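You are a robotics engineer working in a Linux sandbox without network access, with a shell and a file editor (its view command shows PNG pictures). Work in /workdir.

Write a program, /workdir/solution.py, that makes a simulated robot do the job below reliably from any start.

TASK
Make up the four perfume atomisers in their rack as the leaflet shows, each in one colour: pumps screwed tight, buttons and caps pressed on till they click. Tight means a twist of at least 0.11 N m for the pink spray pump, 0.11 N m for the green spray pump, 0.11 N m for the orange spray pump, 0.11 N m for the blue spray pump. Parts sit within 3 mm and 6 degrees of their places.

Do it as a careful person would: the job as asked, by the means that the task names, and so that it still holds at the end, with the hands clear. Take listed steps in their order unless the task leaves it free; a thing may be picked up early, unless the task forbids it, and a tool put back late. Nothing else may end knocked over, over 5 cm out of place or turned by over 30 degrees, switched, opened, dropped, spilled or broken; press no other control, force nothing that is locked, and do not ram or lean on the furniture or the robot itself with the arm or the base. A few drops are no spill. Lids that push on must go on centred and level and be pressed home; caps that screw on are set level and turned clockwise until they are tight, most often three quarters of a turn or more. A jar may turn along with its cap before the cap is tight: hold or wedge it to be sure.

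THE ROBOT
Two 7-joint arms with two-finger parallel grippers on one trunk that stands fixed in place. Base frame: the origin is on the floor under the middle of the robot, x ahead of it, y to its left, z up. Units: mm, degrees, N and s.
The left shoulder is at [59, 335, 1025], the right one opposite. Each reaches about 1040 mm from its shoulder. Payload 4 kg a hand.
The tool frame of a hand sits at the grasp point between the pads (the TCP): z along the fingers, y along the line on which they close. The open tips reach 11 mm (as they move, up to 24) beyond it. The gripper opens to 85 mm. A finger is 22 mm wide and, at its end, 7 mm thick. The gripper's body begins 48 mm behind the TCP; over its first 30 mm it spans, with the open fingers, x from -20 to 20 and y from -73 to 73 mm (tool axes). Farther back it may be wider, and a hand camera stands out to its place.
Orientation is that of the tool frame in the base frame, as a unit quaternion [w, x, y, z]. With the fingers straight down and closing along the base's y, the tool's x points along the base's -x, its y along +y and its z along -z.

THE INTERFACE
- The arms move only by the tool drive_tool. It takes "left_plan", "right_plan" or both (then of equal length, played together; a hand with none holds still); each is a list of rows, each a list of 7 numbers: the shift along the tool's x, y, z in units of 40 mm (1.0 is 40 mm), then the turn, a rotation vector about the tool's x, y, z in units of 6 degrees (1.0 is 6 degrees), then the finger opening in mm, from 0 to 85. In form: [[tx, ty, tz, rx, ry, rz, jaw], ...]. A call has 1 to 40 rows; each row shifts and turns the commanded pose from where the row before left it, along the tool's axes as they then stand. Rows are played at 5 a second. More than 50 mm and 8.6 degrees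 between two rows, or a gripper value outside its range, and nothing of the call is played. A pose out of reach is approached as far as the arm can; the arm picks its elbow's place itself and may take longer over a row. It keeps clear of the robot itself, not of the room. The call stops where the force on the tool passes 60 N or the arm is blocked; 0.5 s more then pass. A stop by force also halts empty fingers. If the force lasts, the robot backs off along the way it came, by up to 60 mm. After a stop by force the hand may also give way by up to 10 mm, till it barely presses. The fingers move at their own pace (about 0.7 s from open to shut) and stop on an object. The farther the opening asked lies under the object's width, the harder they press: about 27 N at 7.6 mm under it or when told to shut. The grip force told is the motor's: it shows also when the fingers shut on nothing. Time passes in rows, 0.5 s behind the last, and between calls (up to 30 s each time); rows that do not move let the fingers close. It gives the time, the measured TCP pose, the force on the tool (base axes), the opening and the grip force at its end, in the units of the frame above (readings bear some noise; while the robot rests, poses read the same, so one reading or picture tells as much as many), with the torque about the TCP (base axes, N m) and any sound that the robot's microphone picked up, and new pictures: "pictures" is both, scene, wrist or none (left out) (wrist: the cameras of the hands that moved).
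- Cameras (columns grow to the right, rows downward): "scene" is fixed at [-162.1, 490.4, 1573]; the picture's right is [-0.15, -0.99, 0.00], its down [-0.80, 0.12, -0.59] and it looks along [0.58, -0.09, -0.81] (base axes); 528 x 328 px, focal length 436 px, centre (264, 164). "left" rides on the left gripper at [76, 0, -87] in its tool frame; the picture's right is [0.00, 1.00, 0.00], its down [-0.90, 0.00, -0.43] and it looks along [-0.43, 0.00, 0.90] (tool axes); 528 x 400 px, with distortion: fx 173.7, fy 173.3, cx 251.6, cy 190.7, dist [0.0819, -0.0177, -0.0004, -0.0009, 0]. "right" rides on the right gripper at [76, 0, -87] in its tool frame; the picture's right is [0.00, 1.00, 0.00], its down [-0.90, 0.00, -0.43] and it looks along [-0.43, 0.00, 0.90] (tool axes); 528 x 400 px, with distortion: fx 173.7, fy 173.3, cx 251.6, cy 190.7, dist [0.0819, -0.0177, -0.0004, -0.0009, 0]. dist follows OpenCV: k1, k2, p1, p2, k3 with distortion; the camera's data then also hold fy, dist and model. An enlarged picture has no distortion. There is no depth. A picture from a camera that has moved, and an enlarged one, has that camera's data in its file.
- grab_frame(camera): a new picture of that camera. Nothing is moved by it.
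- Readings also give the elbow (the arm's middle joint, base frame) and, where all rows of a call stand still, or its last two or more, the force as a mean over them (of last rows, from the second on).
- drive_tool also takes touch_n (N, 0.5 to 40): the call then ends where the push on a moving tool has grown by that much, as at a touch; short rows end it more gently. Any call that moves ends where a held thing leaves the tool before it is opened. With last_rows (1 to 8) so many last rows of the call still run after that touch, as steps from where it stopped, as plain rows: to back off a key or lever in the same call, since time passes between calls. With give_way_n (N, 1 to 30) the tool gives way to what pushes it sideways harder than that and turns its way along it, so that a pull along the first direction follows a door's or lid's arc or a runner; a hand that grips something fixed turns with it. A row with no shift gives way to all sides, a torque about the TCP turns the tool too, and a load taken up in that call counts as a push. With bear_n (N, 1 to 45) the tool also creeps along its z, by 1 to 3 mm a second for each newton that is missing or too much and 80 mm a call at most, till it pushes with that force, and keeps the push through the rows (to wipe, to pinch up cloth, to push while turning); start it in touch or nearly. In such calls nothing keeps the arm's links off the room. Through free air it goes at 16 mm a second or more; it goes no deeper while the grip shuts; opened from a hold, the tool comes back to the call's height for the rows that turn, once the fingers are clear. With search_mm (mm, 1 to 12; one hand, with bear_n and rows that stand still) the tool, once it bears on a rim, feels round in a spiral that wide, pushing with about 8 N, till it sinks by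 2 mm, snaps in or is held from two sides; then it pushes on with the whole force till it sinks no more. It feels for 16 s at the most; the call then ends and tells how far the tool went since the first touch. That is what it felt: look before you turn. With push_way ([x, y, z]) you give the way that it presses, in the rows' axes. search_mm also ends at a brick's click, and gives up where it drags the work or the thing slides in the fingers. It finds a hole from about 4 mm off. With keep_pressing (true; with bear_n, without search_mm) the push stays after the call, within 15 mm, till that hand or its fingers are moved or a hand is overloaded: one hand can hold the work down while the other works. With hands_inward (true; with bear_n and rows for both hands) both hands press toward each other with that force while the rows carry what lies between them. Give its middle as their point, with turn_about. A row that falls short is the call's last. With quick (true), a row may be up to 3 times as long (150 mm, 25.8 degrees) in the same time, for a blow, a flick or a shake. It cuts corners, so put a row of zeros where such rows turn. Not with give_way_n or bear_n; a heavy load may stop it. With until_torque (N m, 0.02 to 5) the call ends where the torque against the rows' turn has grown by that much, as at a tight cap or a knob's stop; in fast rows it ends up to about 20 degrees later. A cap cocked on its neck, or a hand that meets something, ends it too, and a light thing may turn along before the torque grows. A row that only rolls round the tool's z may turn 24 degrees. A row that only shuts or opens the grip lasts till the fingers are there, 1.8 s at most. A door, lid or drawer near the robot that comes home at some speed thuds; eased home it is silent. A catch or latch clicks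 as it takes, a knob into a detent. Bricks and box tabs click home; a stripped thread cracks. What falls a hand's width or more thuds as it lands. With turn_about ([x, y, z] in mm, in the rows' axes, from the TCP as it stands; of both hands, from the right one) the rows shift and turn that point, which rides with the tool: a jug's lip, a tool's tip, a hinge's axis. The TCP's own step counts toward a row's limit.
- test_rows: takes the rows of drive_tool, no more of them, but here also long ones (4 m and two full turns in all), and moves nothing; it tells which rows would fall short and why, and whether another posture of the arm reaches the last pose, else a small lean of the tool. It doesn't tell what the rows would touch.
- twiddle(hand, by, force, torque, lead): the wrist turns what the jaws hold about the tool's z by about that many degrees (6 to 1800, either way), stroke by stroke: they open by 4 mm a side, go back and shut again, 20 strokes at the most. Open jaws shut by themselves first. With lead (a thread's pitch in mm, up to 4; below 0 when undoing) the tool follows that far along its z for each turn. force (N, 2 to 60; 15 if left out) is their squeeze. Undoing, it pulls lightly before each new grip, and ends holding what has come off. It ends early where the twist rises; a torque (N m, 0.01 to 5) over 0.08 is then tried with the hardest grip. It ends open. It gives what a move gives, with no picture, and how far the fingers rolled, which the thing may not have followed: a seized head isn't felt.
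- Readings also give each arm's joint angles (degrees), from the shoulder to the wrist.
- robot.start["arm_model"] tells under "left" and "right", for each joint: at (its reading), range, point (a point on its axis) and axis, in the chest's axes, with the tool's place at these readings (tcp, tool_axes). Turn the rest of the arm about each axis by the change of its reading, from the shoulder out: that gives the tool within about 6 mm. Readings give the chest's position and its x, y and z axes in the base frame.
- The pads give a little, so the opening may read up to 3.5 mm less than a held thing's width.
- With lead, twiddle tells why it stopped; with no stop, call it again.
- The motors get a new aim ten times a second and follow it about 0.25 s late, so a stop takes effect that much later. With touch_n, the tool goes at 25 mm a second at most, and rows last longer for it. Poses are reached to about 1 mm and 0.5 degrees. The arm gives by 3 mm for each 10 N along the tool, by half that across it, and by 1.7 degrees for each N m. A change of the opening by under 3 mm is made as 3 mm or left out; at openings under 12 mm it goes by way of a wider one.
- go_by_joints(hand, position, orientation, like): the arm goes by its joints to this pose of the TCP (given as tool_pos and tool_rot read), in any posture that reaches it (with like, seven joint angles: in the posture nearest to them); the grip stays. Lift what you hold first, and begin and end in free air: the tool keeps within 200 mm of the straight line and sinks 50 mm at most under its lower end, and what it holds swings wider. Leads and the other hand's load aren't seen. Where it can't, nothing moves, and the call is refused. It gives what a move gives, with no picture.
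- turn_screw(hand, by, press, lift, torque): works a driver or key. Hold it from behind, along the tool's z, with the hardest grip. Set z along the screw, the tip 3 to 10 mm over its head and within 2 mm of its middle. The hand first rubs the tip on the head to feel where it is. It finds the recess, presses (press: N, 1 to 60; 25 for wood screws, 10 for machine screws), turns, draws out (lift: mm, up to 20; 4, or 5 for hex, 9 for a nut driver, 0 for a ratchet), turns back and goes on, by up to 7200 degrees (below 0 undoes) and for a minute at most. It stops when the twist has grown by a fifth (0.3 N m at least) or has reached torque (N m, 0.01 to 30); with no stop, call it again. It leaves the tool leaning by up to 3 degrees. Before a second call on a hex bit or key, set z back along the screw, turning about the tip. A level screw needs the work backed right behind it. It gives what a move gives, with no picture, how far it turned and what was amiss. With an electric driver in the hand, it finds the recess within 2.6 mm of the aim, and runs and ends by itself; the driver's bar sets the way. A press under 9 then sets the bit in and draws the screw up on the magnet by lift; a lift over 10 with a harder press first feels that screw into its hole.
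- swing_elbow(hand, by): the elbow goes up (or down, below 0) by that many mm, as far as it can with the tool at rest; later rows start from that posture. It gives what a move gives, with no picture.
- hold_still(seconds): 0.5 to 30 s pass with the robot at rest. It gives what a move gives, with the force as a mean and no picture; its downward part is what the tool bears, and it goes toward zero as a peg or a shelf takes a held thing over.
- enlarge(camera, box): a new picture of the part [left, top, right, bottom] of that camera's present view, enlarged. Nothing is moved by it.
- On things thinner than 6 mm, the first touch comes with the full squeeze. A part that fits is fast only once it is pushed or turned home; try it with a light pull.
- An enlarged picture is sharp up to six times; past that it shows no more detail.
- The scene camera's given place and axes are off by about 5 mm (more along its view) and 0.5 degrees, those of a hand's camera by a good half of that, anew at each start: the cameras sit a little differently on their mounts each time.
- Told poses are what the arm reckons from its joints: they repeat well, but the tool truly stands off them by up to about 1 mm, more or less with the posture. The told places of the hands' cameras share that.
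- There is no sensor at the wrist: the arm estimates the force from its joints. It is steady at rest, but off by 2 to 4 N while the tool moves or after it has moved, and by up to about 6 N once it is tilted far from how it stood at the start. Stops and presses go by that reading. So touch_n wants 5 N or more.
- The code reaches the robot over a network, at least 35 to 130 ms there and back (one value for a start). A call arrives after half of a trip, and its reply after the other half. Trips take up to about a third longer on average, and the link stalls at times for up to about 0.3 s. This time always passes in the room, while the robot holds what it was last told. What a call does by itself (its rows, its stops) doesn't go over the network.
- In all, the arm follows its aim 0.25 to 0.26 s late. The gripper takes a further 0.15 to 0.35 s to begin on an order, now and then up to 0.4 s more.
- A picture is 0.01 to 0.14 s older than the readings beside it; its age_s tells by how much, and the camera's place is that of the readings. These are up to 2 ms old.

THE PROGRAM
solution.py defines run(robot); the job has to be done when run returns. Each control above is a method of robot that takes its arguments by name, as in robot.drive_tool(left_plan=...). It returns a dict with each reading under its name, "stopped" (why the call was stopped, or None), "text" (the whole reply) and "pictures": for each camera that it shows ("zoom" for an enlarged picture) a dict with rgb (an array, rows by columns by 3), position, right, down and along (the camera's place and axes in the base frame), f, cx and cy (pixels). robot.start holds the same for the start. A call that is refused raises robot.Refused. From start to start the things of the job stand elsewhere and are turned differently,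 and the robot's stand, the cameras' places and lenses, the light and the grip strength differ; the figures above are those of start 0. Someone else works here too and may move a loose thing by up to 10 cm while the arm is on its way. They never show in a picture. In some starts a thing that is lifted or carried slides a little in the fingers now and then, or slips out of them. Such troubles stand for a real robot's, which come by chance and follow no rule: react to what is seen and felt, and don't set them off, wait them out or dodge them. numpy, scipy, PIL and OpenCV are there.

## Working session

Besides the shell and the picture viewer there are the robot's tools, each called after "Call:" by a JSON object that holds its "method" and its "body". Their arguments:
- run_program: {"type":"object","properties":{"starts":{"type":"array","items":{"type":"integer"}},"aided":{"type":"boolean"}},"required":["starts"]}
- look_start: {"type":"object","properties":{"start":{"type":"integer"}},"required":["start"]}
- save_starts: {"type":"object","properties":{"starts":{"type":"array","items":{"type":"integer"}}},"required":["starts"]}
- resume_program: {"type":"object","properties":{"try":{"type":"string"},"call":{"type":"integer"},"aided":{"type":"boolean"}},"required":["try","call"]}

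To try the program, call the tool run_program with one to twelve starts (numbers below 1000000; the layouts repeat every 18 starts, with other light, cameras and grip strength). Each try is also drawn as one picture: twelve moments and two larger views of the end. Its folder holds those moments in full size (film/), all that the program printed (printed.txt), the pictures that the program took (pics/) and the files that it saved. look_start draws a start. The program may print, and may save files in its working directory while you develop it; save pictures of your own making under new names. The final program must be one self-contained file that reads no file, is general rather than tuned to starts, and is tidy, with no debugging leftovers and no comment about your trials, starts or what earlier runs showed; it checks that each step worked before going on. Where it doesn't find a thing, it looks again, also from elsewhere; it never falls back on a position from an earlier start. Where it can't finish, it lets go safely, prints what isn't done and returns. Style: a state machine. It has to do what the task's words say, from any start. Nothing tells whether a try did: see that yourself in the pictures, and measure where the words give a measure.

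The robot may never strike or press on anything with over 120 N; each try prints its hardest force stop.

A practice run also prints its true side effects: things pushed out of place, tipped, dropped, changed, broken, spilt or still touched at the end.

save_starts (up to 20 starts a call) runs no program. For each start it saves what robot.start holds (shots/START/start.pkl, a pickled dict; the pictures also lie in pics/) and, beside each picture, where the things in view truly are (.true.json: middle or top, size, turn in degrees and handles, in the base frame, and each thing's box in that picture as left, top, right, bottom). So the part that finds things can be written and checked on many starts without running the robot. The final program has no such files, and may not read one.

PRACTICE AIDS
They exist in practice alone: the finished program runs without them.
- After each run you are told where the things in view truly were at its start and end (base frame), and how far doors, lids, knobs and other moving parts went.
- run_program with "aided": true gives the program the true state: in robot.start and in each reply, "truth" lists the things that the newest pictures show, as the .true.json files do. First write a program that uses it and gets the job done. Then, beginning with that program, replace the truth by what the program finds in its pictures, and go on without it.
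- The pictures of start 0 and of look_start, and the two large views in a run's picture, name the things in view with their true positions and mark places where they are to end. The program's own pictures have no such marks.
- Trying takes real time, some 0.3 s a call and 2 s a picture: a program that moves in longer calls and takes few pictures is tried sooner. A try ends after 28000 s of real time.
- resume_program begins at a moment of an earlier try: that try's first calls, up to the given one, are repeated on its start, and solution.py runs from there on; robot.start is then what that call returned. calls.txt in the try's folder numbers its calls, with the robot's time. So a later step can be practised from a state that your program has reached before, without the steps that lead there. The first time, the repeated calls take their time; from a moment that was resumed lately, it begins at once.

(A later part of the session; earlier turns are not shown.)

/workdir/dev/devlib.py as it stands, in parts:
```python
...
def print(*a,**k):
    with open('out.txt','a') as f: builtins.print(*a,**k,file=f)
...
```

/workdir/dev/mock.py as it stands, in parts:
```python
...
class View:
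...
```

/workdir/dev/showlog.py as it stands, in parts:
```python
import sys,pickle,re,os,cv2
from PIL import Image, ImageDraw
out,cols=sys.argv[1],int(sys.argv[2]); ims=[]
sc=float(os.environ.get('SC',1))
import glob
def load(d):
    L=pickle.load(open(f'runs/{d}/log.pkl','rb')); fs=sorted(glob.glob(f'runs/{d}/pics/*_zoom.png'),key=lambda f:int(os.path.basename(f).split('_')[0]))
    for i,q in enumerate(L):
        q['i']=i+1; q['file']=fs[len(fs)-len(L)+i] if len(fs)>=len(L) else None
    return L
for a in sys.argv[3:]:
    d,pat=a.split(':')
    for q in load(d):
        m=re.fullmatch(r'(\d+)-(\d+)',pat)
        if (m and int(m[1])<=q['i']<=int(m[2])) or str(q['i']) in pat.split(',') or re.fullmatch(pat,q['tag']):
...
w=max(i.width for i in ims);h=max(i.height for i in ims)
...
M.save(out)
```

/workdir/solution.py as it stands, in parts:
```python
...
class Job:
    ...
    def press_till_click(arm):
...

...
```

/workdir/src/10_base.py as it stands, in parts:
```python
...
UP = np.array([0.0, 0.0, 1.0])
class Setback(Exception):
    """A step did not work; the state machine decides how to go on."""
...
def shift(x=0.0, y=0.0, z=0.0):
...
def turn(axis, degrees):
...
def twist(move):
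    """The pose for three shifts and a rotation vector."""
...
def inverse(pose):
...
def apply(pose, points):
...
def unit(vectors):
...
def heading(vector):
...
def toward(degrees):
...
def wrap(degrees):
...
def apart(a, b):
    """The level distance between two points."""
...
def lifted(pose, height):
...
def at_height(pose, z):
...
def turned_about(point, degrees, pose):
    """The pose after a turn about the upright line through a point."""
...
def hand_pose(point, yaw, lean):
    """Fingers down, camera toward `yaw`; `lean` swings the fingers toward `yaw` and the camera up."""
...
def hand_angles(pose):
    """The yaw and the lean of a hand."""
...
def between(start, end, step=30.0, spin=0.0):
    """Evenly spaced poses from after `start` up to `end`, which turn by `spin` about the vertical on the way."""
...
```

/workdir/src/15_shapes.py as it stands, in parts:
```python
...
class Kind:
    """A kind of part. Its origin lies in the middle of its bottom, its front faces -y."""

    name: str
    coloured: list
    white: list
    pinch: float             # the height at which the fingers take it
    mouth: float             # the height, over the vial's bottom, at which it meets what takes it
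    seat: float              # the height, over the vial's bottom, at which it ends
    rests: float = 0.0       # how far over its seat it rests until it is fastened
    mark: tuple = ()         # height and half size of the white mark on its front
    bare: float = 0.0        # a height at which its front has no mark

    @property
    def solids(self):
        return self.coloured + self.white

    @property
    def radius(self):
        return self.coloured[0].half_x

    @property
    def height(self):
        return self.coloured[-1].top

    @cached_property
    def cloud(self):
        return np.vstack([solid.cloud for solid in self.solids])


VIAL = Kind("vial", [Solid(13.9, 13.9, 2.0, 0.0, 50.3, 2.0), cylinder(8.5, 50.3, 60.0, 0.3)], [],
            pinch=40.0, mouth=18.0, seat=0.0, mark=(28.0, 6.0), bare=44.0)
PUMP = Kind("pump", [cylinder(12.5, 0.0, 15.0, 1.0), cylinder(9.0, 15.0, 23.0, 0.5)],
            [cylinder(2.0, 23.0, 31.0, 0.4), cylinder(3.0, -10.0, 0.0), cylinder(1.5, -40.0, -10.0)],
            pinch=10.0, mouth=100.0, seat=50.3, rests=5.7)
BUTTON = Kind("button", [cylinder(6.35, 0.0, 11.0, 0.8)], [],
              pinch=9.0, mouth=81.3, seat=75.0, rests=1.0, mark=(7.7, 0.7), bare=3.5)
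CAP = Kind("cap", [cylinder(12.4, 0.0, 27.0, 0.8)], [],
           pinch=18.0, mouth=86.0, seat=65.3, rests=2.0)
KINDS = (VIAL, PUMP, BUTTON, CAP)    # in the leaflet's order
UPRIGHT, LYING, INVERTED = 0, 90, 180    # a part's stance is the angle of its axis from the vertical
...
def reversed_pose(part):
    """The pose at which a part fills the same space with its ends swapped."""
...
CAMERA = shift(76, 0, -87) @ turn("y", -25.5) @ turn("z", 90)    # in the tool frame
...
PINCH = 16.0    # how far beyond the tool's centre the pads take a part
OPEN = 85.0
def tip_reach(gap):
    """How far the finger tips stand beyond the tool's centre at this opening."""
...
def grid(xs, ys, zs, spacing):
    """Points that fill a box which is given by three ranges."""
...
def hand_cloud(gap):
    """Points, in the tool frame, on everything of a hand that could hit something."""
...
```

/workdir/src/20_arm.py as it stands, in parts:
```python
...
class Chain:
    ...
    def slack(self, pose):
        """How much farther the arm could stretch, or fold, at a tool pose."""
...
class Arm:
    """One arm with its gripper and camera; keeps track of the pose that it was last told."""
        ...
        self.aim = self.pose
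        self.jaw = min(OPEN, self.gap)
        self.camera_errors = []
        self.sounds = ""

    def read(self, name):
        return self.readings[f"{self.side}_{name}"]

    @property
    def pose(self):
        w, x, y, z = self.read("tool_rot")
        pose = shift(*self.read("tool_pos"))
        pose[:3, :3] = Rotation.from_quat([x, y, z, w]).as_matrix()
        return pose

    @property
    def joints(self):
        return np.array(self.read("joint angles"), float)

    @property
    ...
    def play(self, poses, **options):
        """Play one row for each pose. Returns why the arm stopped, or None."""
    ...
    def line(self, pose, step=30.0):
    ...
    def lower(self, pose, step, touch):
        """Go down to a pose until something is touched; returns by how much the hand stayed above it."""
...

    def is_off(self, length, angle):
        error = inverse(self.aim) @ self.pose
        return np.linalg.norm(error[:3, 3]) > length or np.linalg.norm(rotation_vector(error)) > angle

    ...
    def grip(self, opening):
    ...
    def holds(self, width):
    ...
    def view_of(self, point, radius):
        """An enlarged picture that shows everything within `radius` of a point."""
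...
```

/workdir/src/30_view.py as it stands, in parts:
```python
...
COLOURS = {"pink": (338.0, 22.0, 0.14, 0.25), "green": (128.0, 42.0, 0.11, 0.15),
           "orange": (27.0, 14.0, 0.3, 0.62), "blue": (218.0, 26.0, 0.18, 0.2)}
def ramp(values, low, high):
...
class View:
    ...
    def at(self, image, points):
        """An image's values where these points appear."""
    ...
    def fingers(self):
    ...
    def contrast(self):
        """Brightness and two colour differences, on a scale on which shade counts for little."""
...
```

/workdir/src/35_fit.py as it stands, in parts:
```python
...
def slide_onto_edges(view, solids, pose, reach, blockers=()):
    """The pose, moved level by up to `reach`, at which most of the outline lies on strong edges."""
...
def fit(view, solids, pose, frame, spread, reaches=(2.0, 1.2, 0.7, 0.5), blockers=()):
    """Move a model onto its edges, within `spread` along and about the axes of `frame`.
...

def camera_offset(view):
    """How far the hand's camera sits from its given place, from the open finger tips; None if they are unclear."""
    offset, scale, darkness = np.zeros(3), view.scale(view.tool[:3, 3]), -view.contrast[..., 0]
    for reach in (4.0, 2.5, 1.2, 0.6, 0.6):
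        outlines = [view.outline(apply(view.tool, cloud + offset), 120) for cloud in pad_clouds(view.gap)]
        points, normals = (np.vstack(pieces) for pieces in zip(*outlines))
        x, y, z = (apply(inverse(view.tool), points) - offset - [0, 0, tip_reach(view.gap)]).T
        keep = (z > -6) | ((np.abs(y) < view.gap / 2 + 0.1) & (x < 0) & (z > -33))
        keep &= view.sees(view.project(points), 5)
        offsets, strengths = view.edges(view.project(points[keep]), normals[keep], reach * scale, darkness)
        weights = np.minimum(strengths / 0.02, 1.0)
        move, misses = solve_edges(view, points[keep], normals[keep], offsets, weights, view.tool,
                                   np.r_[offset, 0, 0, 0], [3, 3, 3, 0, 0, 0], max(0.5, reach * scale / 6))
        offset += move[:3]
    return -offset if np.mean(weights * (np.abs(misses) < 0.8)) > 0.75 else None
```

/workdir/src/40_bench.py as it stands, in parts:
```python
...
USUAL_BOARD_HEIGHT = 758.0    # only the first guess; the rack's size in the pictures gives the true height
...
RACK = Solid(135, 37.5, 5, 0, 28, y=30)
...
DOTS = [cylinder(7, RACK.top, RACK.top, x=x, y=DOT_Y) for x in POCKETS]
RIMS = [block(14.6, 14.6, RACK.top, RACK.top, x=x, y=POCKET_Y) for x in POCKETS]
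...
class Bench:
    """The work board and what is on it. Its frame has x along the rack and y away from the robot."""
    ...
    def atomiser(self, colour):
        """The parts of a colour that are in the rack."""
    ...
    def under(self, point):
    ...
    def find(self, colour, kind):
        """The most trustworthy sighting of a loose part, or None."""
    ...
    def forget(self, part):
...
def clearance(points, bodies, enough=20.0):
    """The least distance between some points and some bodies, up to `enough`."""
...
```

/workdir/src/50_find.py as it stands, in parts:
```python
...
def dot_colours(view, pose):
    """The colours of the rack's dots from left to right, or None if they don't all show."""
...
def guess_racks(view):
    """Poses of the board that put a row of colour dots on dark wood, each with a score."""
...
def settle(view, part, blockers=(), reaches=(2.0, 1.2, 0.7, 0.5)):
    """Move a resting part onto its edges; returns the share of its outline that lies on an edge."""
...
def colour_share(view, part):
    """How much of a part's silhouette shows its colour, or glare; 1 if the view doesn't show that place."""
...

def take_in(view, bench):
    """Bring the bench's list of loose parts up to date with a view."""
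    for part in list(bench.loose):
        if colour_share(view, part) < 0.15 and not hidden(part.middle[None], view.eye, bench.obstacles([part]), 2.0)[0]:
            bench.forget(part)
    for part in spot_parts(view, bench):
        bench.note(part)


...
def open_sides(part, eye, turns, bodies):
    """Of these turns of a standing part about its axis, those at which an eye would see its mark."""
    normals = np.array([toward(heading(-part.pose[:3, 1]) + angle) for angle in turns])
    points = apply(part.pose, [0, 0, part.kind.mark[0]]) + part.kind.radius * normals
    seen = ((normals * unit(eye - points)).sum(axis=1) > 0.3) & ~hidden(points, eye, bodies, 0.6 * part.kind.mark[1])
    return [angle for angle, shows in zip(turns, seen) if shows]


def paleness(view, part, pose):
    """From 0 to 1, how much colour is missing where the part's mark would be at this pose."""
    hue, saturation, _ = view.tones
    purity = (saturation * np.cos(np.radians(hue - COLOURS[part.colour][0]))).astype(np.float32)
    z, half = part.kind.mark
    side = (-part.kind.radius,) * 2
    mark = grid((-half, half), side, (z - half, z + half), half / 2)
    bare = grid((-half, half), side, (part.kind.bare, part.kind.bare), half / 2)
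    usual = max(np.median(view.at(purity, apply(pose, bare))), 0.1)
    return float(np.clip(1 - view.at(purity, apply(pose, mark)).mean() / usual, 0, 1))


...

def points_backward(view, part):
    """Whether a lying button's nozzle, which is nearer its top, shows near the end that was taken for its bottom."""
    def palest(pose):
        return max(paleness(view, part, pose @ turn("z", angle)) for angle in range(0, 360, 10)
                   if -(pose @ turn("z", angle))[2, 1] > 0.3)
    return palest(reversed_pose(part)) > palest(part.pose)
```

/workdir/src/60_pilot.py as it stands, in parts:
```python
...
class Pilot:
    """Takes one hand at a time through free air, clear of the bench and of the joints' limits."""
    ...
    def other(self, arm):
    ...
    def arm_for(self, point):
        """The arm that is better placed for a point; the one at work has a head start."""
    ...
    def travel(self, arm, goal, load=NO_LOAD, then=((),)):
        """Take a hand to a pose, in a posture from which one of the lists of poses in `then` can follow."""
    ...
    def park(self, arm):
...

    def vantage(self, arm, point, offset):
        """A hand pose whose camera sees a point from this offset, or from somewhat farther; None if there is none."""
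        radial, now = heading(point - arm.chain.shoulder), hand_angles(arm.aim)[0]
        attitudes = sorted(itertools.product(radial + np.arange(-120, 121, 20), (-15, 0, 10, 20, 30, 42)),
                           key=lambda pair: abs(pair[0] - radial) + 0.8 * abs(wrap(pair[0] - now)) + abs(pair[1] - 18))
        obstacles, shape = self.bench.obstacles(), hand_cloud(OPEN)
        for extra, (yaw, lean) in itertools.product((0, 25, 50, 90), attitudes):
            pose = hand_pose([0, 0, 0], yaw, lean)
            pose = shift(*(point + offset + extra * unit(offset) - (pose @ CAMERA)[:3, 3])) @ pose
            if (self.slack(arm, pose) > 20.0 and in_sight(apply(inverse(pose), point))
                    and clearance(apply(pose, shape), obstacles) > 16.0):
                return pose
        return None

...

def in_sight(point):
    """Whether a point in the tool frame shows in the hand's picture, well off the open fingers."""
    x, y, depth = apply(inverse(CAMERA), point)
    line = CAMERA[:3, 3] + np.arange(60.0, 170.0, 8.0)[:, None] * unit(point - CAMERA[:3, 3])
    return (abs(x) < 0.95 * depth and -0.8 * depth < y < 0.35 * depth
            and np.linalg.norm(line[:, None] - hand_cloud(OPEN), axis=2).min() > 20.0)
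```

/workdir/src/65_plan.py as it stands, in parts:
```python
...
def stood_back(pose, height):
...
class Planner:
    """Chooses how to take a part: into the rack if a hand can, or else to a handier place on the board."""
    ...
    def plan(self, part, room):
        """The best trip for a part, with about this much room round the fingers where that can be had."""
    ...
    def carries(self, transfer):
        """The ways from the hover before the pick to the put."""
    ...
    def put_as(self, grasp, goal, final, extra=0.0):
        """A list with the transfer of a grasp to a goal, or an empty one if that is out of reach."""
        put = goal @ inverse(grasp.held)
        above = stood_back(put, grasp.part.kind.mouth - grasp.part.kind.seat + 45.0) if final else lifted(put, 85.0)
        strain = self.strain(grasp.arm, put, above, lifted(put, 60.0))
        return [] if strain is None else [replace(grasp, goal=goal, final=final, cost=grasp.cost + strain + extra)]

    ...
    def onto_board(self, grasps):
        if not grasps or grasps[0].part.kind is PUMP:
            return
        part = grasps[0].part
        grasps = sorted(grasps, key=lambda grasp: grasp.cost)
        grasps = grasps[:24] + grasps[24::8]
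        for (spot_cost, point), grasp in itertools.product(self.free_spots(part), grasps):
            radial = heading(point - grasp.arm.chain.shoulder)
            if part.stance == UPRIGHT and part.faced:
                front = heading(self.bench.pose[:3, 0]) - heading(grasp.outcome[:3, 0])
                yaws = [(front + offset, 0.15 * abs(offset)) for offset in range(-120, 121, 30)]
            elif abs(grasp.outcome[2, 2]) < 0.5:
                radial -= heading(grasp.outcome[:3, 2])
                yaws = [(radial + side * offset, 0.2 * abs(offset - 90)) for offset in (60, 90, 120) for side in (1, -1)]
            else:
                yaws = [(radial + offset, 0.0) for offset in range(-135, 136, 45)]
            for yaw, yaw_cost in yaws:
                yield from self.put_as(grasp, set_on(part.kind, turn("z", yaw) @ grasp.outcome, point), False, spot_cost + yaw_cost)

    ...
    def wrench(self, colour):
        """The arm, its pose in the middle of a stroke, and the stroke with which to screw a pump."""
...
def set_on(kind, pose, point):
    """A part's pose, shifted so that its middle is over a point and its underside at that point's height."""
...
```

```bash
cd /workdir && head -30 runs/015_start1/out.txt | sed -E 's/ T \[[^]]*\]//' | cut -c1-200; SC=0.8 python3 dev/showlog.py dev/a.png 3 '015_start1:4,6,10' '015_start2:4,6' '015_start0:6'
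```

```text
== find_rack pink vial t=0.0
  #1 pic1 find_rack_pink_vial
  #2 pic2 find_rack_pink_vial
  #3 drive l n30 t=7.0 p [477.5 433.6 999.5] e [ 0.11  0.14 -0.55] F [ 0.3 -1.1 -0.3] g 85.0 0.0 q [-3 16 14 98 -5 62  5]  
  #4 drive r n9 t=9.4 p [ 477.3 -434.4  999.8] e [ 0.29  0.21 -0.23] F [-1.1  0.1  0.8] g 85.0 0.1 q [121 -51  89  89  48  95 149]  
  #5 go_by r n0 t=16.3 p [ 477.1 -434.5  999.7] e [ 0.09  0.11 -0.33] F [-1.2  0.5  1. ] g 85.0 0.1 q [-16  16   0  96  -4  64  38]  
  #6 drive r n15 t=19.9 p [ 571.4 -111.1 1008. ] e [-0.41  0.07 -0.23] F [0.  0.6 0.2] g 85.0 0.1 q [20 22 -6 89  5 49 -8]  
  #7 pic3 find_rack_pink_vial
    [camera_offset<look] None 
  #8 pic4 find_rack_pink_vial
  #9 drive r n9 t=22.7 p [ 681.1 -111.9  893.1] e [-0.1   0.42 -0.13] F [-1.3 -0.3  1. ] g 85.0 0.1 q [17 42 -5 78  5 41 -4]  
  #10 pic5 find_rack_pink_vial
    [camera_offset<look] [-3.64  0.45 -1.91] 
  #11 pic6 find_rack_pink_vial
    [slide_onto_edges<measure_rack] d[-3.93 -1.35  0.  ] r[0. 0. 0.] 
    [fit<measure_rack] sup 0.78 d[-0.15  0.09 -0.89] r[ 0.    0.   -0.02] 
  #12 drive r n10 t=25.7 p [ 555.2 -144.5 1008.4] e [ 0.1  -0.07  0.16] F [ 0.3  0.8 -0.1] g 85.0 0.0 q [ 19  19  -4  94   6  47 -10]  
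  #13 pic7 find_rack_pink_vial
    [camera_offset<look] None 
  #14 pic8 find_rack_pink_vial
  #15 drive r n10 t=28.6 p [ 677.8 -114.1  893.2] e [ 0.23  0.16 -0.08] F [-0.3  0.8  0.9] g 85.0 0.2 q [16 41 -5 79  5 40 -4]  
  #16 pic9 find_rack_pink_vial
    [camera_offset<look] [ 0.15  0.07 -0.13] 
  #17 pic10 find_rack_pink_vial
    [slide_onto_edges<measure_rack] d[-0.17  0.49  0.  ] r[0. 0. 0.] 
    [fit<measure_rack] sup 0.87 d[-0.21 -0.   -0.91] r[ 0.    0.   -0.06] 
   board [ 686.47 -100.    757.09] -90.11878109215179 ['pink', 'green', 'orange', 'blue']
== survey pink vial t=28.6
  #18 drive r n17 t=33.0 p [ 477.5 -434.3 1000.6] e [0.4  0.08 0.6 ] F [-0.2 -0.1  0.9] g 85.0 0.1 q [-10  15   6  97  -2  62   2]  
  #19 drive l n11 t=35.8 p [ 516.1  236.8 1019.3] e [ 0.01 -0.2  -0.01] F [ 0.6  0.4 -0.3] g 85.0 0.0 q [ 14  10   3 104   1  46  -3]  
```

View /workdir/dev/a.png

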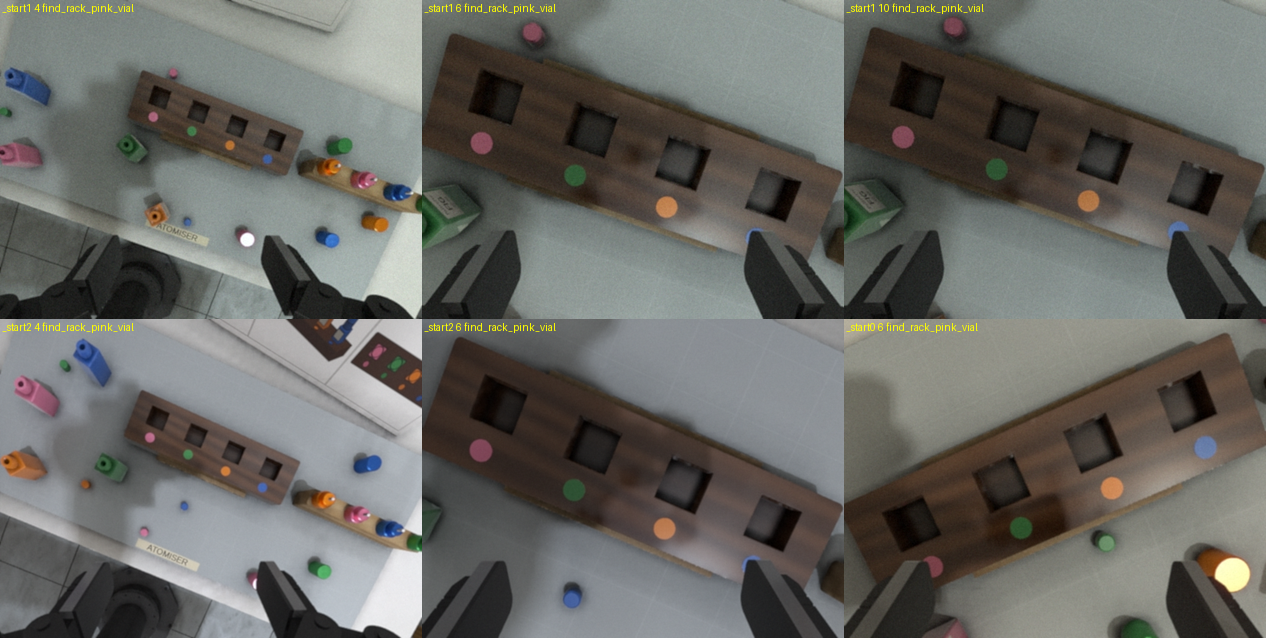

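```bash
cd /workdir && cp -r src /tmp/src015 && python3 - <<'E'
import re
def sub(f,a,b,n=1):
    s=open(f).read(); assert s.count(a)>=1,(f,a); assert n!=1 or s.count(a)==1,(f,a,s.count(a)); open(f,'w').write(s.replace(a,b))
f='src/15_shapes.py'
sub(f,'''    pinch: float             # the height at which the fingers take it
    mouth: float             # the height, over the vial's bottom, at which it meets what takes it
    seat: float              # the height, over the vial's bottom, at which it ends
    rests: float = 0.0       # how far over its seat it rests until it is fastened
    mark: tuple = ()         # height and half size of the white mark on its front
    bare: float = 0.0        # a height at which its front has no mark
''','''    pinch: float          # the height at which the fingers take it
    seat: float           # the height, over the vial's bottom, at which it ends
    meets: float          # how far over its seat it first meets what takes it
    fits: float           # how far over its seat the close fit begins
    rests: float = 0.0    # how far over its seat it rests until it is fastened
    mark: tuple = ()      # height and half size of the label or nozzle on its front
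''')
sub(f,'''        return np.vstack([solid.cloud for solid in self.solids])
''','''        return np.vstack([solid.cloud for solid in self.solids])

    @property
    def shown(self):
        """The solids that show well in a picture."""
        return self.coloured + self.white[:1]

    @property
    def overhead(self):
        """A height over its seat at which it passes its like in the other pockets."""
        return max(np.ptp(self.cloud[:, 2]) + 18.0, self.meets + 30.0)
''')
sub(f,"pinch=40.0, mouth=18.0, seat=0.0, mark=(28.0, 6.0), bare=44.0)","pinch=40.0, seat=0.0, meets=18.0, fits=18.0, mark=(33.5, 7.5))")
sub(f,"pinch=10.0, mouth=100.0, seat=50.3, rests=5.7)","pinch=10.0, seat=50.3, meets=49.7, fits=9.7, rests=5.7)")
sub(f,"pinch=9.0, mouth=81.3, seat=75.0, rests=1.0, mark=(7.7, 0.7), bare=3.5)","pinch=9.0, seat=75.0, meets=6.3, fits=6.3, rests=1.0, mark=(7.7, 0.7))")
sub(f,"pinch=18.0, mouth=86.0, seat=65.3, rests=2.0)","pinch=18.0, seat=65.3, meets=20.7, fits=8.0, rests=2.0)")

f='src/35_fit.py'
sub(f,'''def camera_offset(view):''','''def locate(view, solids, pose, blockers):
    """The level move that puts a standing thing on its edges, and the share of its outline that lies on one."""
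    middle = apply(pose, np.vstack([solid.cloud for solid in solids]).mean(axis=0))
    seen = slide_onto_edges(view, solids, pose, 6.0, blockers)
    seen, support = fit(view, solids, seen, shift(*middle), [3, 3, 0, 0, 0, 0.5], blockers=blockers)
    return seen @ inverse(pose), support


def locate_stack(view, parts, blockers):
    """The same for parts that stand on one another."""
    base = parts[0].pose
    solids = [solid.raised(part.pose[2, 3] - base[2, 3]) for part in parts for solid in part.kind.shown]
    return locate(view, solids, base, blockers)


def seen_in_hand(view, kind, held):
    """A held part's pose in the tool frame. It counts as sunk or tilted only where that matches clearly better."""
    frame = hand_pose(apply(view.tool, [0, 0, PINCH]), hand_angles(view.tool)[0], 0.0)

    def best_fit(drops, tilts):
        spread = [1.5, 0.5, 3.0 * any(drops), 0.0, 6.0 * any(tilts), 0.5]
        starts = [frame @ twist([0, 0, drop, 0, tilt, 0]) @ inverse(frame) @ view.tool @ held
                  for drop, tilt in itertools.product(drops, tilts)]
        return max((fit(view, kind.shown, start, frame, spread, (3.0, 2.0, 1.2, 0.7, 0.5)) for start in starts),
                   key=lambda found: found[1])

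    fits = [best_fit([0], [0]), best_fit([0, 5, 10], [0]), best_fit([0, 5, 10], [0, -12, 12, -24, 24])]
    enough = max(max(support for _, support in fits) - 0.22, 0.45)
    return next((inverse(view.tool) @ pose for pose, support in fits if support >= enough), held)


def camera_offset(view):''')

f='src/50_find.py'
s=open(f).read()
a=s.index('def paleness('); b=s.index('def points_backward')
s=s[:a]+'''def label_strength(view, pose):
    """From 0 to 1, how clearly a vial at this pose shows lettering on its front."""
    z, half = VIAL.mark
    face = grid((-half, half), (-VIAL.radius,) * 2, (z - half, z + half), 0.5)
    level = view.at(view.contrast[..., 0], apply(pose, face)).reshape(math.isqrt(len(face)), -1)
    ink = cv2.morphologyEx(level, cv2.MORPH_BLACKHAT, np.ones((9, 9), np.uint8))
    return float(ramp(np.percentile(ink, 90), 0.015, 0.115))


def nozzle_strength(view, colour, pose):
    """From 0 to 1, how much colour is missing where the white nozzle of a button at this pose would be."""
    hue, saturation, _ = view.tones
    purity = (saturation * np.cos(np.radians(hue - COLOURS[colour][0]))).astype(np.float32)
    z, half = BUTTON.mark
    nozzle = grid((-half, half), (-BUTTON.radius,) * 2, (z - half, z + half), half / 2)
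    usual = max(np.median(view.at(purity, apply(pose, nozzle - 4.2 * UP))), 0.1)
    return float(np.clip(1 - view.at(purity, apply(pose, nozzle)).mean() / usual, 0, 1))


def find_mark(view, part, turns):
    """The turn of a standing part about its axis that puts its front where the view shows its mark, or None."""
    poses = [part.pose @ turn("z", angle) for angle in turns]
    strengths = np.array([label_strength(view, pose) if part.kind is VIAL else nozzle_strength(view, part.colour, pose)
                          for pose in poses])
    if strengths.max(initial=0.0) < 0.45:
        return None
    offsets = wrap(np.array(turns) - turns[strengths.argmax()])
    weights = np.maximum(strengths - 0.5 * strengths.max(), 0) * (np.abs(offsets) < 30)
    return turns[strengths.argmax()] + np.average(offsets, weights=weights)


'''+s[b:]
s=s.replace('''        return max(paleness(view, part, pose @ turn("z", angle)) for angle in range(0, 360, 10)''','''        return max(nozzle_strength(view, part.colour, pose @ turn("z", angle)) for angle in range(0, 360, 10)''')
s=s.replace("bodies, 0.6 * part.kind.mark[1])","bodies, 0.5 * part.kind.mark[1])")
open(f,'w').write(s)

f='src/60_pilot.py'
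s=open(f).read()
a=s.index('    def vantage('); b=s.index('def in_sight')
s=s[:a]+'''    def vantage(self, arm, points, offset):
        """A hand pose whose camera sees points from this offset, or from somewhat farther; None if there is none."""
        middle = np.mean(points, axis=0)
        radial, now = heading(middle - arm.chain.shoulder), hand_angles(arm.aim)[0]
        attitudes = sorted(itertools.product(radial + np.arange(-120, 121, 20), (-15, 0, 10, 20, 30, 42)),
                           key=lambda pair: abs(pair[0] - radial) + 0.8 * abs(wrap(pair[0] - now)) + abs(pair[1] - 18))
        obstacles, shape = self.bench.obstacles(), hand_cloud(OPEN)
        for extra, (yaw, lean) in itertools.product((0, 25, 50, 90), attitudes):
            pose = hand_pose([0, 0, 0], yaw, lean)
            pose = shift(*(middle + offset + extra * unit(offset) - (pose @ CAMERA)[:3, 3])) @ pose
            if (self.slack(arm, pose) > 20.0 and all(map(in_sight, apply(inverse(pose), points)))
                    and clearance(apply(pose, shape), obstacles) > 16.0):
                return pose
        return None

    def look_from(self, points, offset):
        """Bring a camera to about this offset from some points; returns its arm, or None if neither gets there."""
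        first = self.arm_for(np.mean(points, axis=0))
        for arm in (first, self.other(first)):
            pose = self.vantage(arm, points, np.asarray(offset, float))
            if pose is not None:
                arm.jaw = OPEN
                self.travel(arm, pose)
                return arm
        return None

    def over_plain_board(self, arm):
        """Hand poses at which the camera sees the finger tips against the front of the board, the handiest first."""
        yaw = heading(self.bench.pose[:3, 1])
        poses = [hand_pose(apply(self.bench.pose, [x, -60, 125]), yaw, 22.0) for x in range(-240, 241, 60)]
        return sorted((pose for pose in poses if self.slack(arm, pose) > 20.0),
                      key=lambda pose: apart(pose[:3, 3], arm.chain.shoulder))


'''+s[b:]
open(f,'w').write(s)

f='src/65_plan.py'
sub(f,"above = stood_back(put, grasp.part.kind.mouth - grasp.part.kind.seat + 45.0) if final else lifted(put, 85.0)","above = stood_back(put, grasp.part.kind.overhead + 10.0) if final else lifted(put, 85.0)")
sub(f,'''                yaws = [(radial + offset, 0.0) for offset in range(-135, 136, 45)]
''','''                hides_front = part.stance == UPRIGHT and bool(part.kind.mark)    # then it has to show other sides
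                yaws = [(yaw, 0.5 * hides_front * max(90.0 - abs(wrap(yaw - hand_angles(grasp.pick)[0])), 0.0))
                        for yaw in radial + np.arange(-135, 136, 45)]
''')
E
cat > src/70_job.py <<'E'
# ---------------------------------------------------------------- the job

MOST_SETBACKS = 8
MOST_LOOKS = 16
SURVEYS = (((-330, 0, 330), -130), ((430, 150, -150, -430), -30), ((-480, -240, 0, 240, 480), -190))    # x and y
THREAD_PITCH = 2.0
THREAD_TURN = 1000.0    # up to this angle a pump runs freely down its thread
TIGHT_TORQUE = 0.25     # well over the 0.11 N m asked for, and over the noise of the reading
MISSING, BACKWARD, HIGH = "it isn't in its place", "it doesn't show its label", "it isn't screwed down"


class State(Enum):
    FIND_RACK = auto()
    CALIBRATE = auto()
    MEASURE_RACK = auto()
    SURVEY = auto()
    CHOOSE = auto()
    SEEK = auto()
    FACE = auto()
    PICK = auto()
    SET_DOWN = auto()
    INSERT = auto()
    SCREW = auto()
    PRESS = auto()
    CHECK = auto()
    RECOVER = auto()
    FINISH = auto()


FASTENINGS = {VIAL: State.CHECK, PUMP: State.SCREW, BUTTON: State.PRESS, CAP: State.PRESS}


@dataclass(eq=False)
class Step:
    """One part that has to go into the rack."""

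    kind: Kind
    colour: str
    setbacks: int = 0
    looks: int = 0
    trouble: str = "it was not begun"
    turned: float = 0.0           # how far a pump has been screwed
    fastened: bool = False        # whether it has resisted the turn, or clicked
    top_way: np.ndarray = None    # where the top of a part points that was laid down


class Job:
    """The state machine: each state has a method of its name, which returns the next state."""

    def __init__(self, robot):
        readings = dict(robot.start)
        self.robot = robot
        self.arms = [Arm(robot, side, readings) for side in ("left", "right")]
        self.bench = Bench(np.eye(4))
        self.pilot = Pilot(self.arms, self.bench)
        self.planner = Planner(self.pilot, self.bench)
        self.steps = [Step(kind, colour) for kind in KINDS for colour in COLOURS]
        self.step = self.steps[0]
        self.rack_guesses = []
        self.surveys = 0
        self.part = None        # the part of the present step, once it is found
        self.transfer = None    # its trip, while a hand holds it

    def run(self):
        state = State.FIND_RACK
        while state is not None:
            try:
                state = getattr(self, state.name.lower())()
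            except (Setback, ValueError, cv2.error) as setback:    # the last two come from unusable pictures
                print(f"{self.step.colour} {self.step.kind.name}, {state.name}: {setback}")
                self.step.setbacks += 1
                self.step.trouble = str(setback)
                state = State.RECOVER

    def choose(self):
        """Take up the next step in the leaflet's order; one that gives trouble waits for the others of its kind."""
        lost = {step.colour for step in self.steps if step.setbacks >= MOST_SETBACKS or step.looks >= MOST_LOOKS}
        steps = [step for step in self.steps if step.colour not in lost]
        if not steps:
            return State.FINISH
        self.step = min(steps, key=lambda step: (KINDS.index(step.kind), step.setbacks // 3))
        if not self.bench.colours:
            return State.FIND_RACK
        self.part = next((part for part in self.bench.atomiser(self.step.colour) if part.kind is self.step.kind), None)
        return State.SEEK if self.part is None else State.CHECK

    # ------------------------------------------------------------ getting to know the bench

    def look(self, points, offset):
        """Bring a camera to an offset, in the board's axes, from some points; returns its arm."""
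        arm = self.pilot.look_from(points, self.bench.pose[:3, :3] @ offset)
        if arm is None:
            raise Setback("no camera gets to see it")
        return arm

    def guess_rack(self):
        """Poses at which the board may lie: where the cameras seem to show it, then all round the hands."""
        views = [View(self.robot.start["pictures"]["scene"])]
        views += [arm.view_of(arm.pose[:3, 3], math.inf) for arm in self.arms]
        guesses = sorted((guess for view in views for guess in guess_racks(view)), key=lambda guess: -guess[0])
        ahead = heading(sum(self.robot.start[f"{arm.side}_tool_pos"] * np.ones(3) for arm in self.arms))
        return [pose for _, pose in guesses[:1]] + [turn("z", ahead + angle - 90) @ shift(0, 680, USUAL_BOARD_HEIGHT)
                                                    for angle in (0, 25, -25, 50, -50)]

    def find_rack(self):
        """Look from high up at the next place where the rack may be."""
        self.rack_guesses = self.rack_guesses or self.guess_rack()
        self.bench.pose = self.rack_guesses.pop(0)
        middle = apply(self.bench.pose, [0, RACK.y, RACK.top])
        view = self.look([middle], [0, -100, 330]).view_of(middle, 240.0)
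        score, pose = max(guess_racks(view), key=lambda guess: guess[0], default=(0.0, None))
        if score < 5.2:
            raise Setback("the rack was not found")
        self.bench.pose = pose
        return State.CALIBRATE

    def calibrate(self):
        """Find how each camera sits on its hand, from two clear pictures of the finger tips."""
        for arm in sorted(self.arms, key=lambda arm: arm not in self.pilot.out):
            for pose in self.pilot.over_plain_board(arm):
                if len(arm.camera_errors) < 2:
                    self.pilot.travel(arm, pose)
                    error = camera_offset(arm.view_of(apply(arm.pose, [0, 0, -5]), 48.0))
                    arm.camera_errors += [] if error is None else [arm.camera_error + error]
        return State.MEASURE_RACK

    def measure_rack(self):
        """Take the rack's place, height and colours from close by."""
        bench = self.bench
        middle = apply(bench.pose, [0, RACK.y, RACK.top])
        dots = apply(bench.pose, [[dot.x, dot.y - 8.0, dot.top] for dot in DOTS])
        view = self.look(dots, [0, 0, 215]).view_of(middle, 105.0)
        pose = slide_onto_edges(view, DOTS + RIMS, bench.pose, 9.0)
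        pose, support = fit(view, DOTS + RIMS, pose, shift(*middle), [5, 5, 10, 0, 0, 2], (3.0, 2.0, 1.2, 0.8, 0.8))
        colours = dot_colours(view, pose)
        if support < 0.5 or colours is None:
            raise Setback("the rack doesn't show clearly")
        bench.pose, bench.colours = pose, colours
        self.steps = [Step(kind, colour) for kind in KINDS for colour in colours]
        return State.SURVEY

    def survey(self):
        """Look over the whole board, from other places each time."""
        places, eye_y = SURVEYS[self.surveys % len(SURVEYS)]
        self.surveys += 1
        for x in places:
            point = apply(self.bench.pose, [x, -20, 0])
            arm = self.pilot.look_from([point], self.bench.pose[:3, :3] @ [0, eye_y + 20, 370])
            if arm is not None:
                take_in(arm.view_of(point, 225.0), self.bench)
        return State.CHOOSE

    # ------------------------------------------------------------ finding a part

    def seek(self):
        """Look closely at where the part was last seen, or at a doubtful thing of its colour."""
        step, bench = self.step, self.bench
        step.looks += 1
        step.trouble = "it was not found"
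        doubtful = [part for part in bench.loose
                    if part.colour == step.colour and part.detail < 3.0 and part.score < 0.75]
        guess = bench.find(step.colour, step.kind) or min(doubtful, key=lambda part: part.score, default=None)
        if guess is None:
            return State.SURVEY
        try:
            arm = self.look([guess.middle], 175.0 * UP)
        finally:
            bench.forget(guess)
        take_in(arm.view_of(guess.middle, 125.0), bench)
        near = [part for part in bench.loose if part.colour == step.colour and apart(part.middle, guess.middle) < 35.0]
        for part in near:
            bench.forget(part)
        take_in(arm.view_of(near[-1].middle if near else guess.middle, 42.0), bench)
        self.part = bench.find(step.colour, step.kind)
        found = self.part is not None and self.part.detail > 3.0 and apart(self.part.middle, guess.middle) < 45.0
        return State.FACE if found else State.CHOOSE

    def face(self):
        """Find out which end of a lying part is its top, or where a standing part has its label or nozzle."""
        part, step = self.part, self.step
        if part.stance == LYING and len(part.kind.coloured) == 1:
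            if step.top_way is not None:
                backward = part.pose[:3, 2] @ step.top_way < 0
            else:
                backward = part.kind is BUTTON and points_backward(self.pilot.out[0].view_of(part.middle, 20.0), part)
            part.pose = reversed_pose(part) if backward else part.pose
        elif part.stance == UPRIGHT and part.kind.mark:
            front = self.find_front(part)
            part.faced = front is not None
            part.pose = part.pose @ turn("z", front or 0.0)
        return State.PICK

    def find_front(self, part):
        """Look at a standing part from its sides; returns the turn from its pose to its true front, or None."""
        turns = list(range(0, 360, 90 if part.kind is VIAL else 4))
        unseen, found, others = set(turns), None, self.bench.obstacles([part])
        mark = apply(part.pose, [0, 0, part.kind.mark[0]])
        offsets = [130.0 * toward(heading(-part.pose[:3, 1]) + angle) + 155.0 * UP for angle in range(0, 360, 15)]
        for _ in range(12):
            eye = (self.pilot.out[0].pose @ CAMERA)[:3, 3]
            wanted = sorted(unseen) if found is None else [found - 30, found, found + 30]
            worth = [len(open_sides(part, mark + offset, wanted, others)) / len(wanted) for offset in offsets]
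            best = max(range(len(offsets)), key=lambda i: worth[i] - apart(mark + offsets[i], eye) / 3000)
            offset = offsets.pop(best)
            if not worth[best]:
                break
            if self.pilot.vantage(self.pilot.out[0], [mark], offset) is None:
                continue
            view = self.pilot.look_from([mark], offset).view_of(part.middle, 0.7 * part.kind.height)
            seen = found_again(view, part, others)
            shown = open_sides(seen, view.eye, turns, others)
            unseen -= set(shown)
            angle = find_mark(view, seen, shown)
            found = found if angle is None else angle
            if found is not None:
                front = heading(-part.pose[:3, 1]) + found
                if part.kind is VIAL or angle is None or abs(wrap(front - heading(offset))) < 40.0:
                    return found
            elif len(unseen) <= 1:
                break
        return unseen.pop() if found is None and part.kind is VIAL and len(unseen) == 1 else found

    # ------------------------------------------------------------ carrying

    def pick(self):
        """Take the part, after a last look at it from just above."""
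        part, bench = self.part, self.bench
        transfer = self.planner.plan(part, 5.0 + 2.0 * self.step.setbacks)
        arm = transfer.arm
        arm.jaw = transfer.opening
        self.pilot.travel(arm, transfer.hover, then=self.planner.carries(transfer))
        view = arm.view_of(part.middle, 0.6 * part.kind.height + 10.0)
        part.pose = found_again(view, part, bench.obstacles([part])).pose

        arm.line(transfer.hover)
        if arm.lower(transfer.pick, 4.0, 9.0) > 2.0:
            raise Setback("the fingers met something")
        arm.grip(0.0)
        if not arm.holds(transfer.width):
            raise Setback(f"the fingers closed to {arm.gap:.0f} mm")

        bench.forget(part)
        self.transfer = transfer
        along, _, deep = (inverse(arm.pose) @ transfer.pick)[:3, 3]    # across, the pads have centred it
        transfer.held = shift(along, 0.0, deep) @ transfer.held
        arm.line(lifted(arm.aim, 45.0 if part.kind is PUMP and part.stance == UPRIGHT else 20.0), 8.0)
        return State.INSERT if transfer.final else State.SET_DOWN

    def feel_hold(self):
        if not self.transfer.arm.holds(self.transfer.width):
            raise Setback("it is no longer in the fingers")

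    def check_hold(self):
        """Make sure that the part is still held, and see where it sits in the fingers."""
        self.feel_hold()
        transfer, kind = self.transfer, self.part.kind
        middle = apply(transfer.arm.pose @ transfer.held, [0, 0, kind.height / 2])
        transfer.held = seen_in_hand(transfer.arm.view_of(middle, 0.6 * kind.height + 12.0), kind, transfer.held)

    def let_go(self):
        """Open the fingers and lift them off the part."""
        arm, opening = self.transfer.arm, self.transfer.opening
        self.transfer = None
        arm.grip(opening)
        arm.line(lifted(arm.aim, 35.0), 12.0)

    def set_down(self):
        """Put the part on the board, from where it can be taken in a handier way."""
        transfer, part = self.transfer, self.part
        arm = transfer.arm
        self.pilot.travel(arm, lifted(transfer.put, 18.0), transfer.load, [[transfer.put]])
        self.check_hold()
        arm.line(lifted(transfer.put, 8.0), 10.0)
        if arm.lower(lifted(transfer.put, -1.0), 1.5, 6.0) > 6.0:
            raise Setback("something is in its way")
        part.pose, part.faced = transfer.goal, False
        self.step.top_way = part.pose[:3, 2] if part.stance == LYING else None
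        self.bench.loose.append(part)
        self.let_go()
        return State.CHOOSE

    def sight_pocket(self, arm, blockers=()):
        """The level shift from where the present step's atomiser, or its empty pocket, is known to where it shows."""
        bench, colour = self.bench, self.step.colour
        pocket, parts = bench.pocket(colour), bench.atomiser(colour)
        if parts:
            view = arm.view_of(apply(pocket, [0, 0, VIAL.height]), 32.0)
            move, support = locate_stack(view, parts, [*blockers, (RACK, bench.pose)])
        else:
            index = bench.colours.index(colour)
            view = arm.view_of(apply(pocket, [0, -10, VIAL.meets]), 42.0)
            move, support = locate(view, [RIMS[index], DOTS[index]], bench.pose, blockers)
        if support < 0.3:
            raise Setback("its place in the rack doesn't look as it should")
        return shift(*(move @ pocket - pocket)[:3, 3])

    def insert(self):
        """Look at the part and at its place in the rack, and feed it in; a miss gets a second try."""
        transfer, kind = self.transfer, self.part.kind
        arm, seat = transfer.arm, transfer.goal
        arm.sounds = ""
        for _ in range(2):
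            outlook = stood_back(transfer.put, kind.overhead)
            self.pilot.travel(arm, outlook, transfer.load, [between(outlook, transfer.put)])
            self.check_hold()
            transfer.goal = self.sight_pocket(arm, [(solid, arm.pose @ transfer.held) for solid in kind.solids]) @ seat
            if self.feed():
                self.note_fitted()
                if kind in (VIAL, PUMP):
                    self.let_go()
                return FASTENINGS[kind]
        raise Setback("it doesn't go in")

    def feed(self):
        """Bring the held part down onto its place, feeling for the way in if it sticks; returns whether it went in."""
        transfer, kind = self.transfer, self.part.kind
        arm, put = transfer.arm, transfer.put
        arm.move(between(arm.aim, lifted(put, kind.overhead), 15.0)
                 + between(lifted(put, kind.overhead), lifted(put, kind.meets + 6.0), 6.0))
        if kind.fits < kind.meets and arm.lower(lifted(put, kind.fits + 6.0), 4.0, 6.0) > 3.0:
            return False
        for height in (4.5, 3.0):
            miss = (arm.pose @ transfer.held - transfer.goal)[:2, 3]
            arm.play([at_height(shift(*-miss) @ arm.aim, put[2, 3] + kind.fits + height)])
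        rest = at_height(arm.aim, put[2, 3] + kind.rests)
        above = arm.lower(lifted(rest, -1.0), 2.0, 6.0) - 1.0
        self.feel_hold()
        if above > 2.5 and not arm.clicked:
            arm.press(7.0, search_mm=3.0)
            above = arm.pose[2, 3] - rest[2, 3]
        return above < 2.5 or arm.clicked

    def note_fitted(self):
        part = self.part
        part.pose = self.bench.pocket(part.colour) @ shift(z=part.kind.seat + part.kind.rests)
        self.bench.fitted.append(part)
        self.step.turned, self.step.fastened = 0.0, part.kind is VIAL

    # ------------------------------------------------------------ fastening

    def screw(self):
        """Run the pump down its thread in a light grip, then turn it in a firm one until it has resisted twice."""
        step = self.step
        arm, middle, stroke = self.planner.wrench(step.colour)
        axis = self.bench.pocket(step.colour)[:3, 3]
        sweep = [turned_about(axis, angle, middle) for angle in np.linspace(stroke / 2, -stroke / 2, 9)]
        arm.jaw = 35.0
        self.pilot.travel(arm, stood_back(middle, 55.0), then=[sweep[4::-1] + sweep + sweep[::-1]])
        error = self.sight_pocket(arm)
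        axis, first = apply(error, axis), error @ lifted(sweep[0], 1.0)
        arm.line(lifted(first, 40.0))
        if arm.lower(first, 4.0, 9.0) > 2.0:
            raise Setback("the fingers met something")

        resisted = 0
        for _ in range(math.ceil(2 * THREAD_TURN / stroke)):
            firm = step.turned > THREAD_TURN
            arm.grip(0.0 if firm else 2 * PUMP.radius - 5.0)
            if not arm.holds(2 * PUMP.radius):
                raise Setback(f"the fingers closed to {arm.gap:.0f} mm")
            stopped = arm.play([lifted(turned_about(axis, -angle, first), -THREAD_PITCH * angle / 360)
                                for angle in np.linspace(0, stroke, 25 if firm else 13)[1:]],
                               **{"until_torque": TIGHT_TORQUE} if firm else {})
            turned = wrap(hand_angles(first)[0] - hand_angles(arm.pose)[0])
            step.turned += turned
            resisted += firm and bool(stopped) and turned < stroke / 2
            arm.grip(35.0)
            if resisted == 2:
                step.fastened = True
                arm.line(lifted(arm.aim, 40.0), 12.0)
                return State.CHECK
            arm.move([turned_about(axis, -angle, first) for angle in np.linspace(turned, 0, 2 + int(abs(turned) / 8.3))])
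        raise Setback("it turns without getting tight")

    def press(self):
        """Press a button or cap on till it clicks: in the grip if it is still held, else with the finger tips."""
        if self.transfer is not None:
            self.step.fastened = self.transfer.arm.press_till_click()
            self.let_go()
            return State.CHECK
        arm, middle, _ = self.planner.wrench(self.step.colour)
        top = apply(self.part.pose, [0, 0, self.part.kind.height])
        push = hand_pose(top, *hand_angles(middle)) @ shift(z=-tip_reach(0.0))
        arm.jaw, arm.sounds = 0.0, ""
        self.pilot.travel(arm, stood_back(push, 50.0))
        push = self.sight_pocket(arm) @ push
        arm.line(lifted(push, 20.0))
        arm.lower(push, 2.0, 6.0)
        self.step.fastened = arm.press_till_click()
        if not self.step.fastened:
            raise Setback("it doesn't click")
        arm.line(lifted(arm.aim, 30.0), 12.0)
        return State.CHECK

    def fault_seen(self, offset):
        """What a look from an offset shows to be wrong with the part in the rack, or None."""
        part, bench = self.part, self.bench
        view = self.look([part.middle], offset).view_of(part.middle, 40.0)
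        rack, below = [(RACK, bench.pose)], [other for other in bench.atomiser(part.colour) if other is not part]
        move, support = locate_stack(view, below + [part], rack)
        seen = replace(part, pose=move @ part.pose)
        if part.kind is PUMP:
            raised = locate_stack(view, below + [replace(part, pose=lifted(part.pose, PUMP.rests))], rack)[1]
            if self.step.fastened and raised > support + 0.05:
                return HIGH
            support = max(support, raised)
        bare = locate_stack(view, below, rack)[1] if below else 0.0
        if support < max(bare - 0.08, 0.3) or colour_share(view, seen) < 0.3:
            return MISSING
        return BACKWARD if part.kind is VIAL and find_mark(view, seen, [0]) is None else None

    def check(self):
        """Look at the atomiser from the front; a fault counts only if it shows from a second side too."""
        part, bench, step = self.part, self.bench, self.step
        part.pose = bench.pocket(part.colour) @ shift(z=part.kind.seat)
        fault = self.fault_seen([0, -120, 160]) and self.fault_seen([50, -110, 160])
        if fault == HIGH:
            step.turned, step.fastened = 0.0, False
        elif fault:
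            bench.fitted.remove(part)
            bench.loose.append(part)
        if fault:
            raise Setback(fault)
        if not step.fastened:
            return FASTENINGS[part.kind]
        self.steps.remove(step)
        return State.CHOOSE

    # ------------------------------------------------------------ ending

    def recover(self):
        """Put down what is held, and get the hands into free air."""
        for arm, action in itertools.product(self.pilot.out, (self.carry_back, self.put_down, self.rise)):
            try:
                arm.rest()
                arm.aim = arm.pose
                action(arm)
            except Setback as setback:
                print(setback)
        self.transfer = None
        return State.CHOOSE

    def is_carried(self):
        return self.transfer is not None and self.part not in self.bench.fitted

    def carry_back(self, arm):
        if self.is_carried() and arm.holds(self.transfer.width):
            self.check_hold()
            self.pilot.travel(arm, lifted(self.transfer.pick, 48.0), self.transfer.load, [[self.transfer.pick]])

    def put_down(self, arm):
        """Lower a held part till it touches, and note where it is to be looked for."""
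        if not self.is_carried():
            return
        transfer, part, bench = self.transfer, self.part, self.bench
        if arm.holds(transfer.width):
            arm.lower(at_height(arm.aim, transfer.pick[2, 3] - 1.0), 3.0, 6.0)
        pose = arm.pose @ transfer.held
        if transfer.final and apart(pose[:3, 3], transfer.goal[:3, 3]) < 8.0:
            self.note_fitted()
        else:
            part.pose, part.faced = set_on(part.kind, pose, bench.under(pose[:3, 3])), False
            bench.loose.append(part)

    @staticmethod
    def rise(arm):
        arm.grip(min(max(arm.gap + 10.0, arm.jaw), OPEN))
        arm.line(lifted(arm.aim, 40.0), 12.0)

    def finish(self):
        for arm in list(self.pilot.out):
            try:
                self.pilot.park(arm)
            except Setback as setback:
                print(setback)
        for step in self.steps:
            print(f"Not done: the {step.colour} {step.kind.name}; {step.trouble}.")
        if not self.steps:
            print("All four atomisers are made up.")


def run(robot):
    Job(robot).run()
E
python3 - <<'E'
def sub(f,a,b):
    s=open(f).read(); assert s.count(a)==1,(f,a,s.count(a)); open(f,'w').write(s.replace(a,b))
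f='/workdir/src/20_arm.py'
sub(f,'''    def is_off(self''','''    def press_till_click(self):
        for force in (14.0, 22.0, 30.0, 36.0):
            self.press(force)
            if self.clicked:
                break
        return self.clicked

    def is_off(self''')
sub(f,'''    @property
    def force(self):
        return np.array(self.read("ft_force"), float)
''','''    @property
    def clicked(self):
        return "snap" in self.sounds
''')
f='/workdir/src/50_find.py'
sub(f,'''def take_in(view, bench):''','''def found_again(view, part, blockers):
    """A part as a new view shows it, close to where it was."""
    seen = replace(part, pose=slide_onto_edges(view, part.kind.coloured, part.pose, 4.5, blockers))
    if settle(view, seen, blockers) < 0.35 or colour_share(view, seen) < 0.4:
        raise Setback("it is no longer where it was")
    return seen


def take_in(view, bench):''')
E
grep -h "heard" runs/015_start*/out.txt | grep -o "heard[^']*" | sort | uniq -c; grep -rn "snap" runs/015_start1/out.txt | head -2 | cut -c150-600
```

```text
     28 heard: snap
  10] {'bear_n': 7.0, 'push_way': [-0.34393209855551404, -0.001062210317642906, 0.9389939207963176], 'search_mm': 3.0} ['the right tool went since the first touch: [-1.2, -1.3, -5.3]', 'heard: snap', 'stopped in row 8 (right hand): it sank and bears again, or is held from two sides; the commanded pose is now the measured one']
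] {'bear_n': 7.0, 'push_way': [-0.3415921908980507, 0.005325842741588621, 0.9398331822810692], 'search_mm': 3.0} ['the left tool went since the first touch: [-0.5, 0.1, -0.9]', 'heard: snap', 'stopped in row 8 (left hand): it sank and bears again, or is held from two sides; the commanded pose is now the measured one']
```

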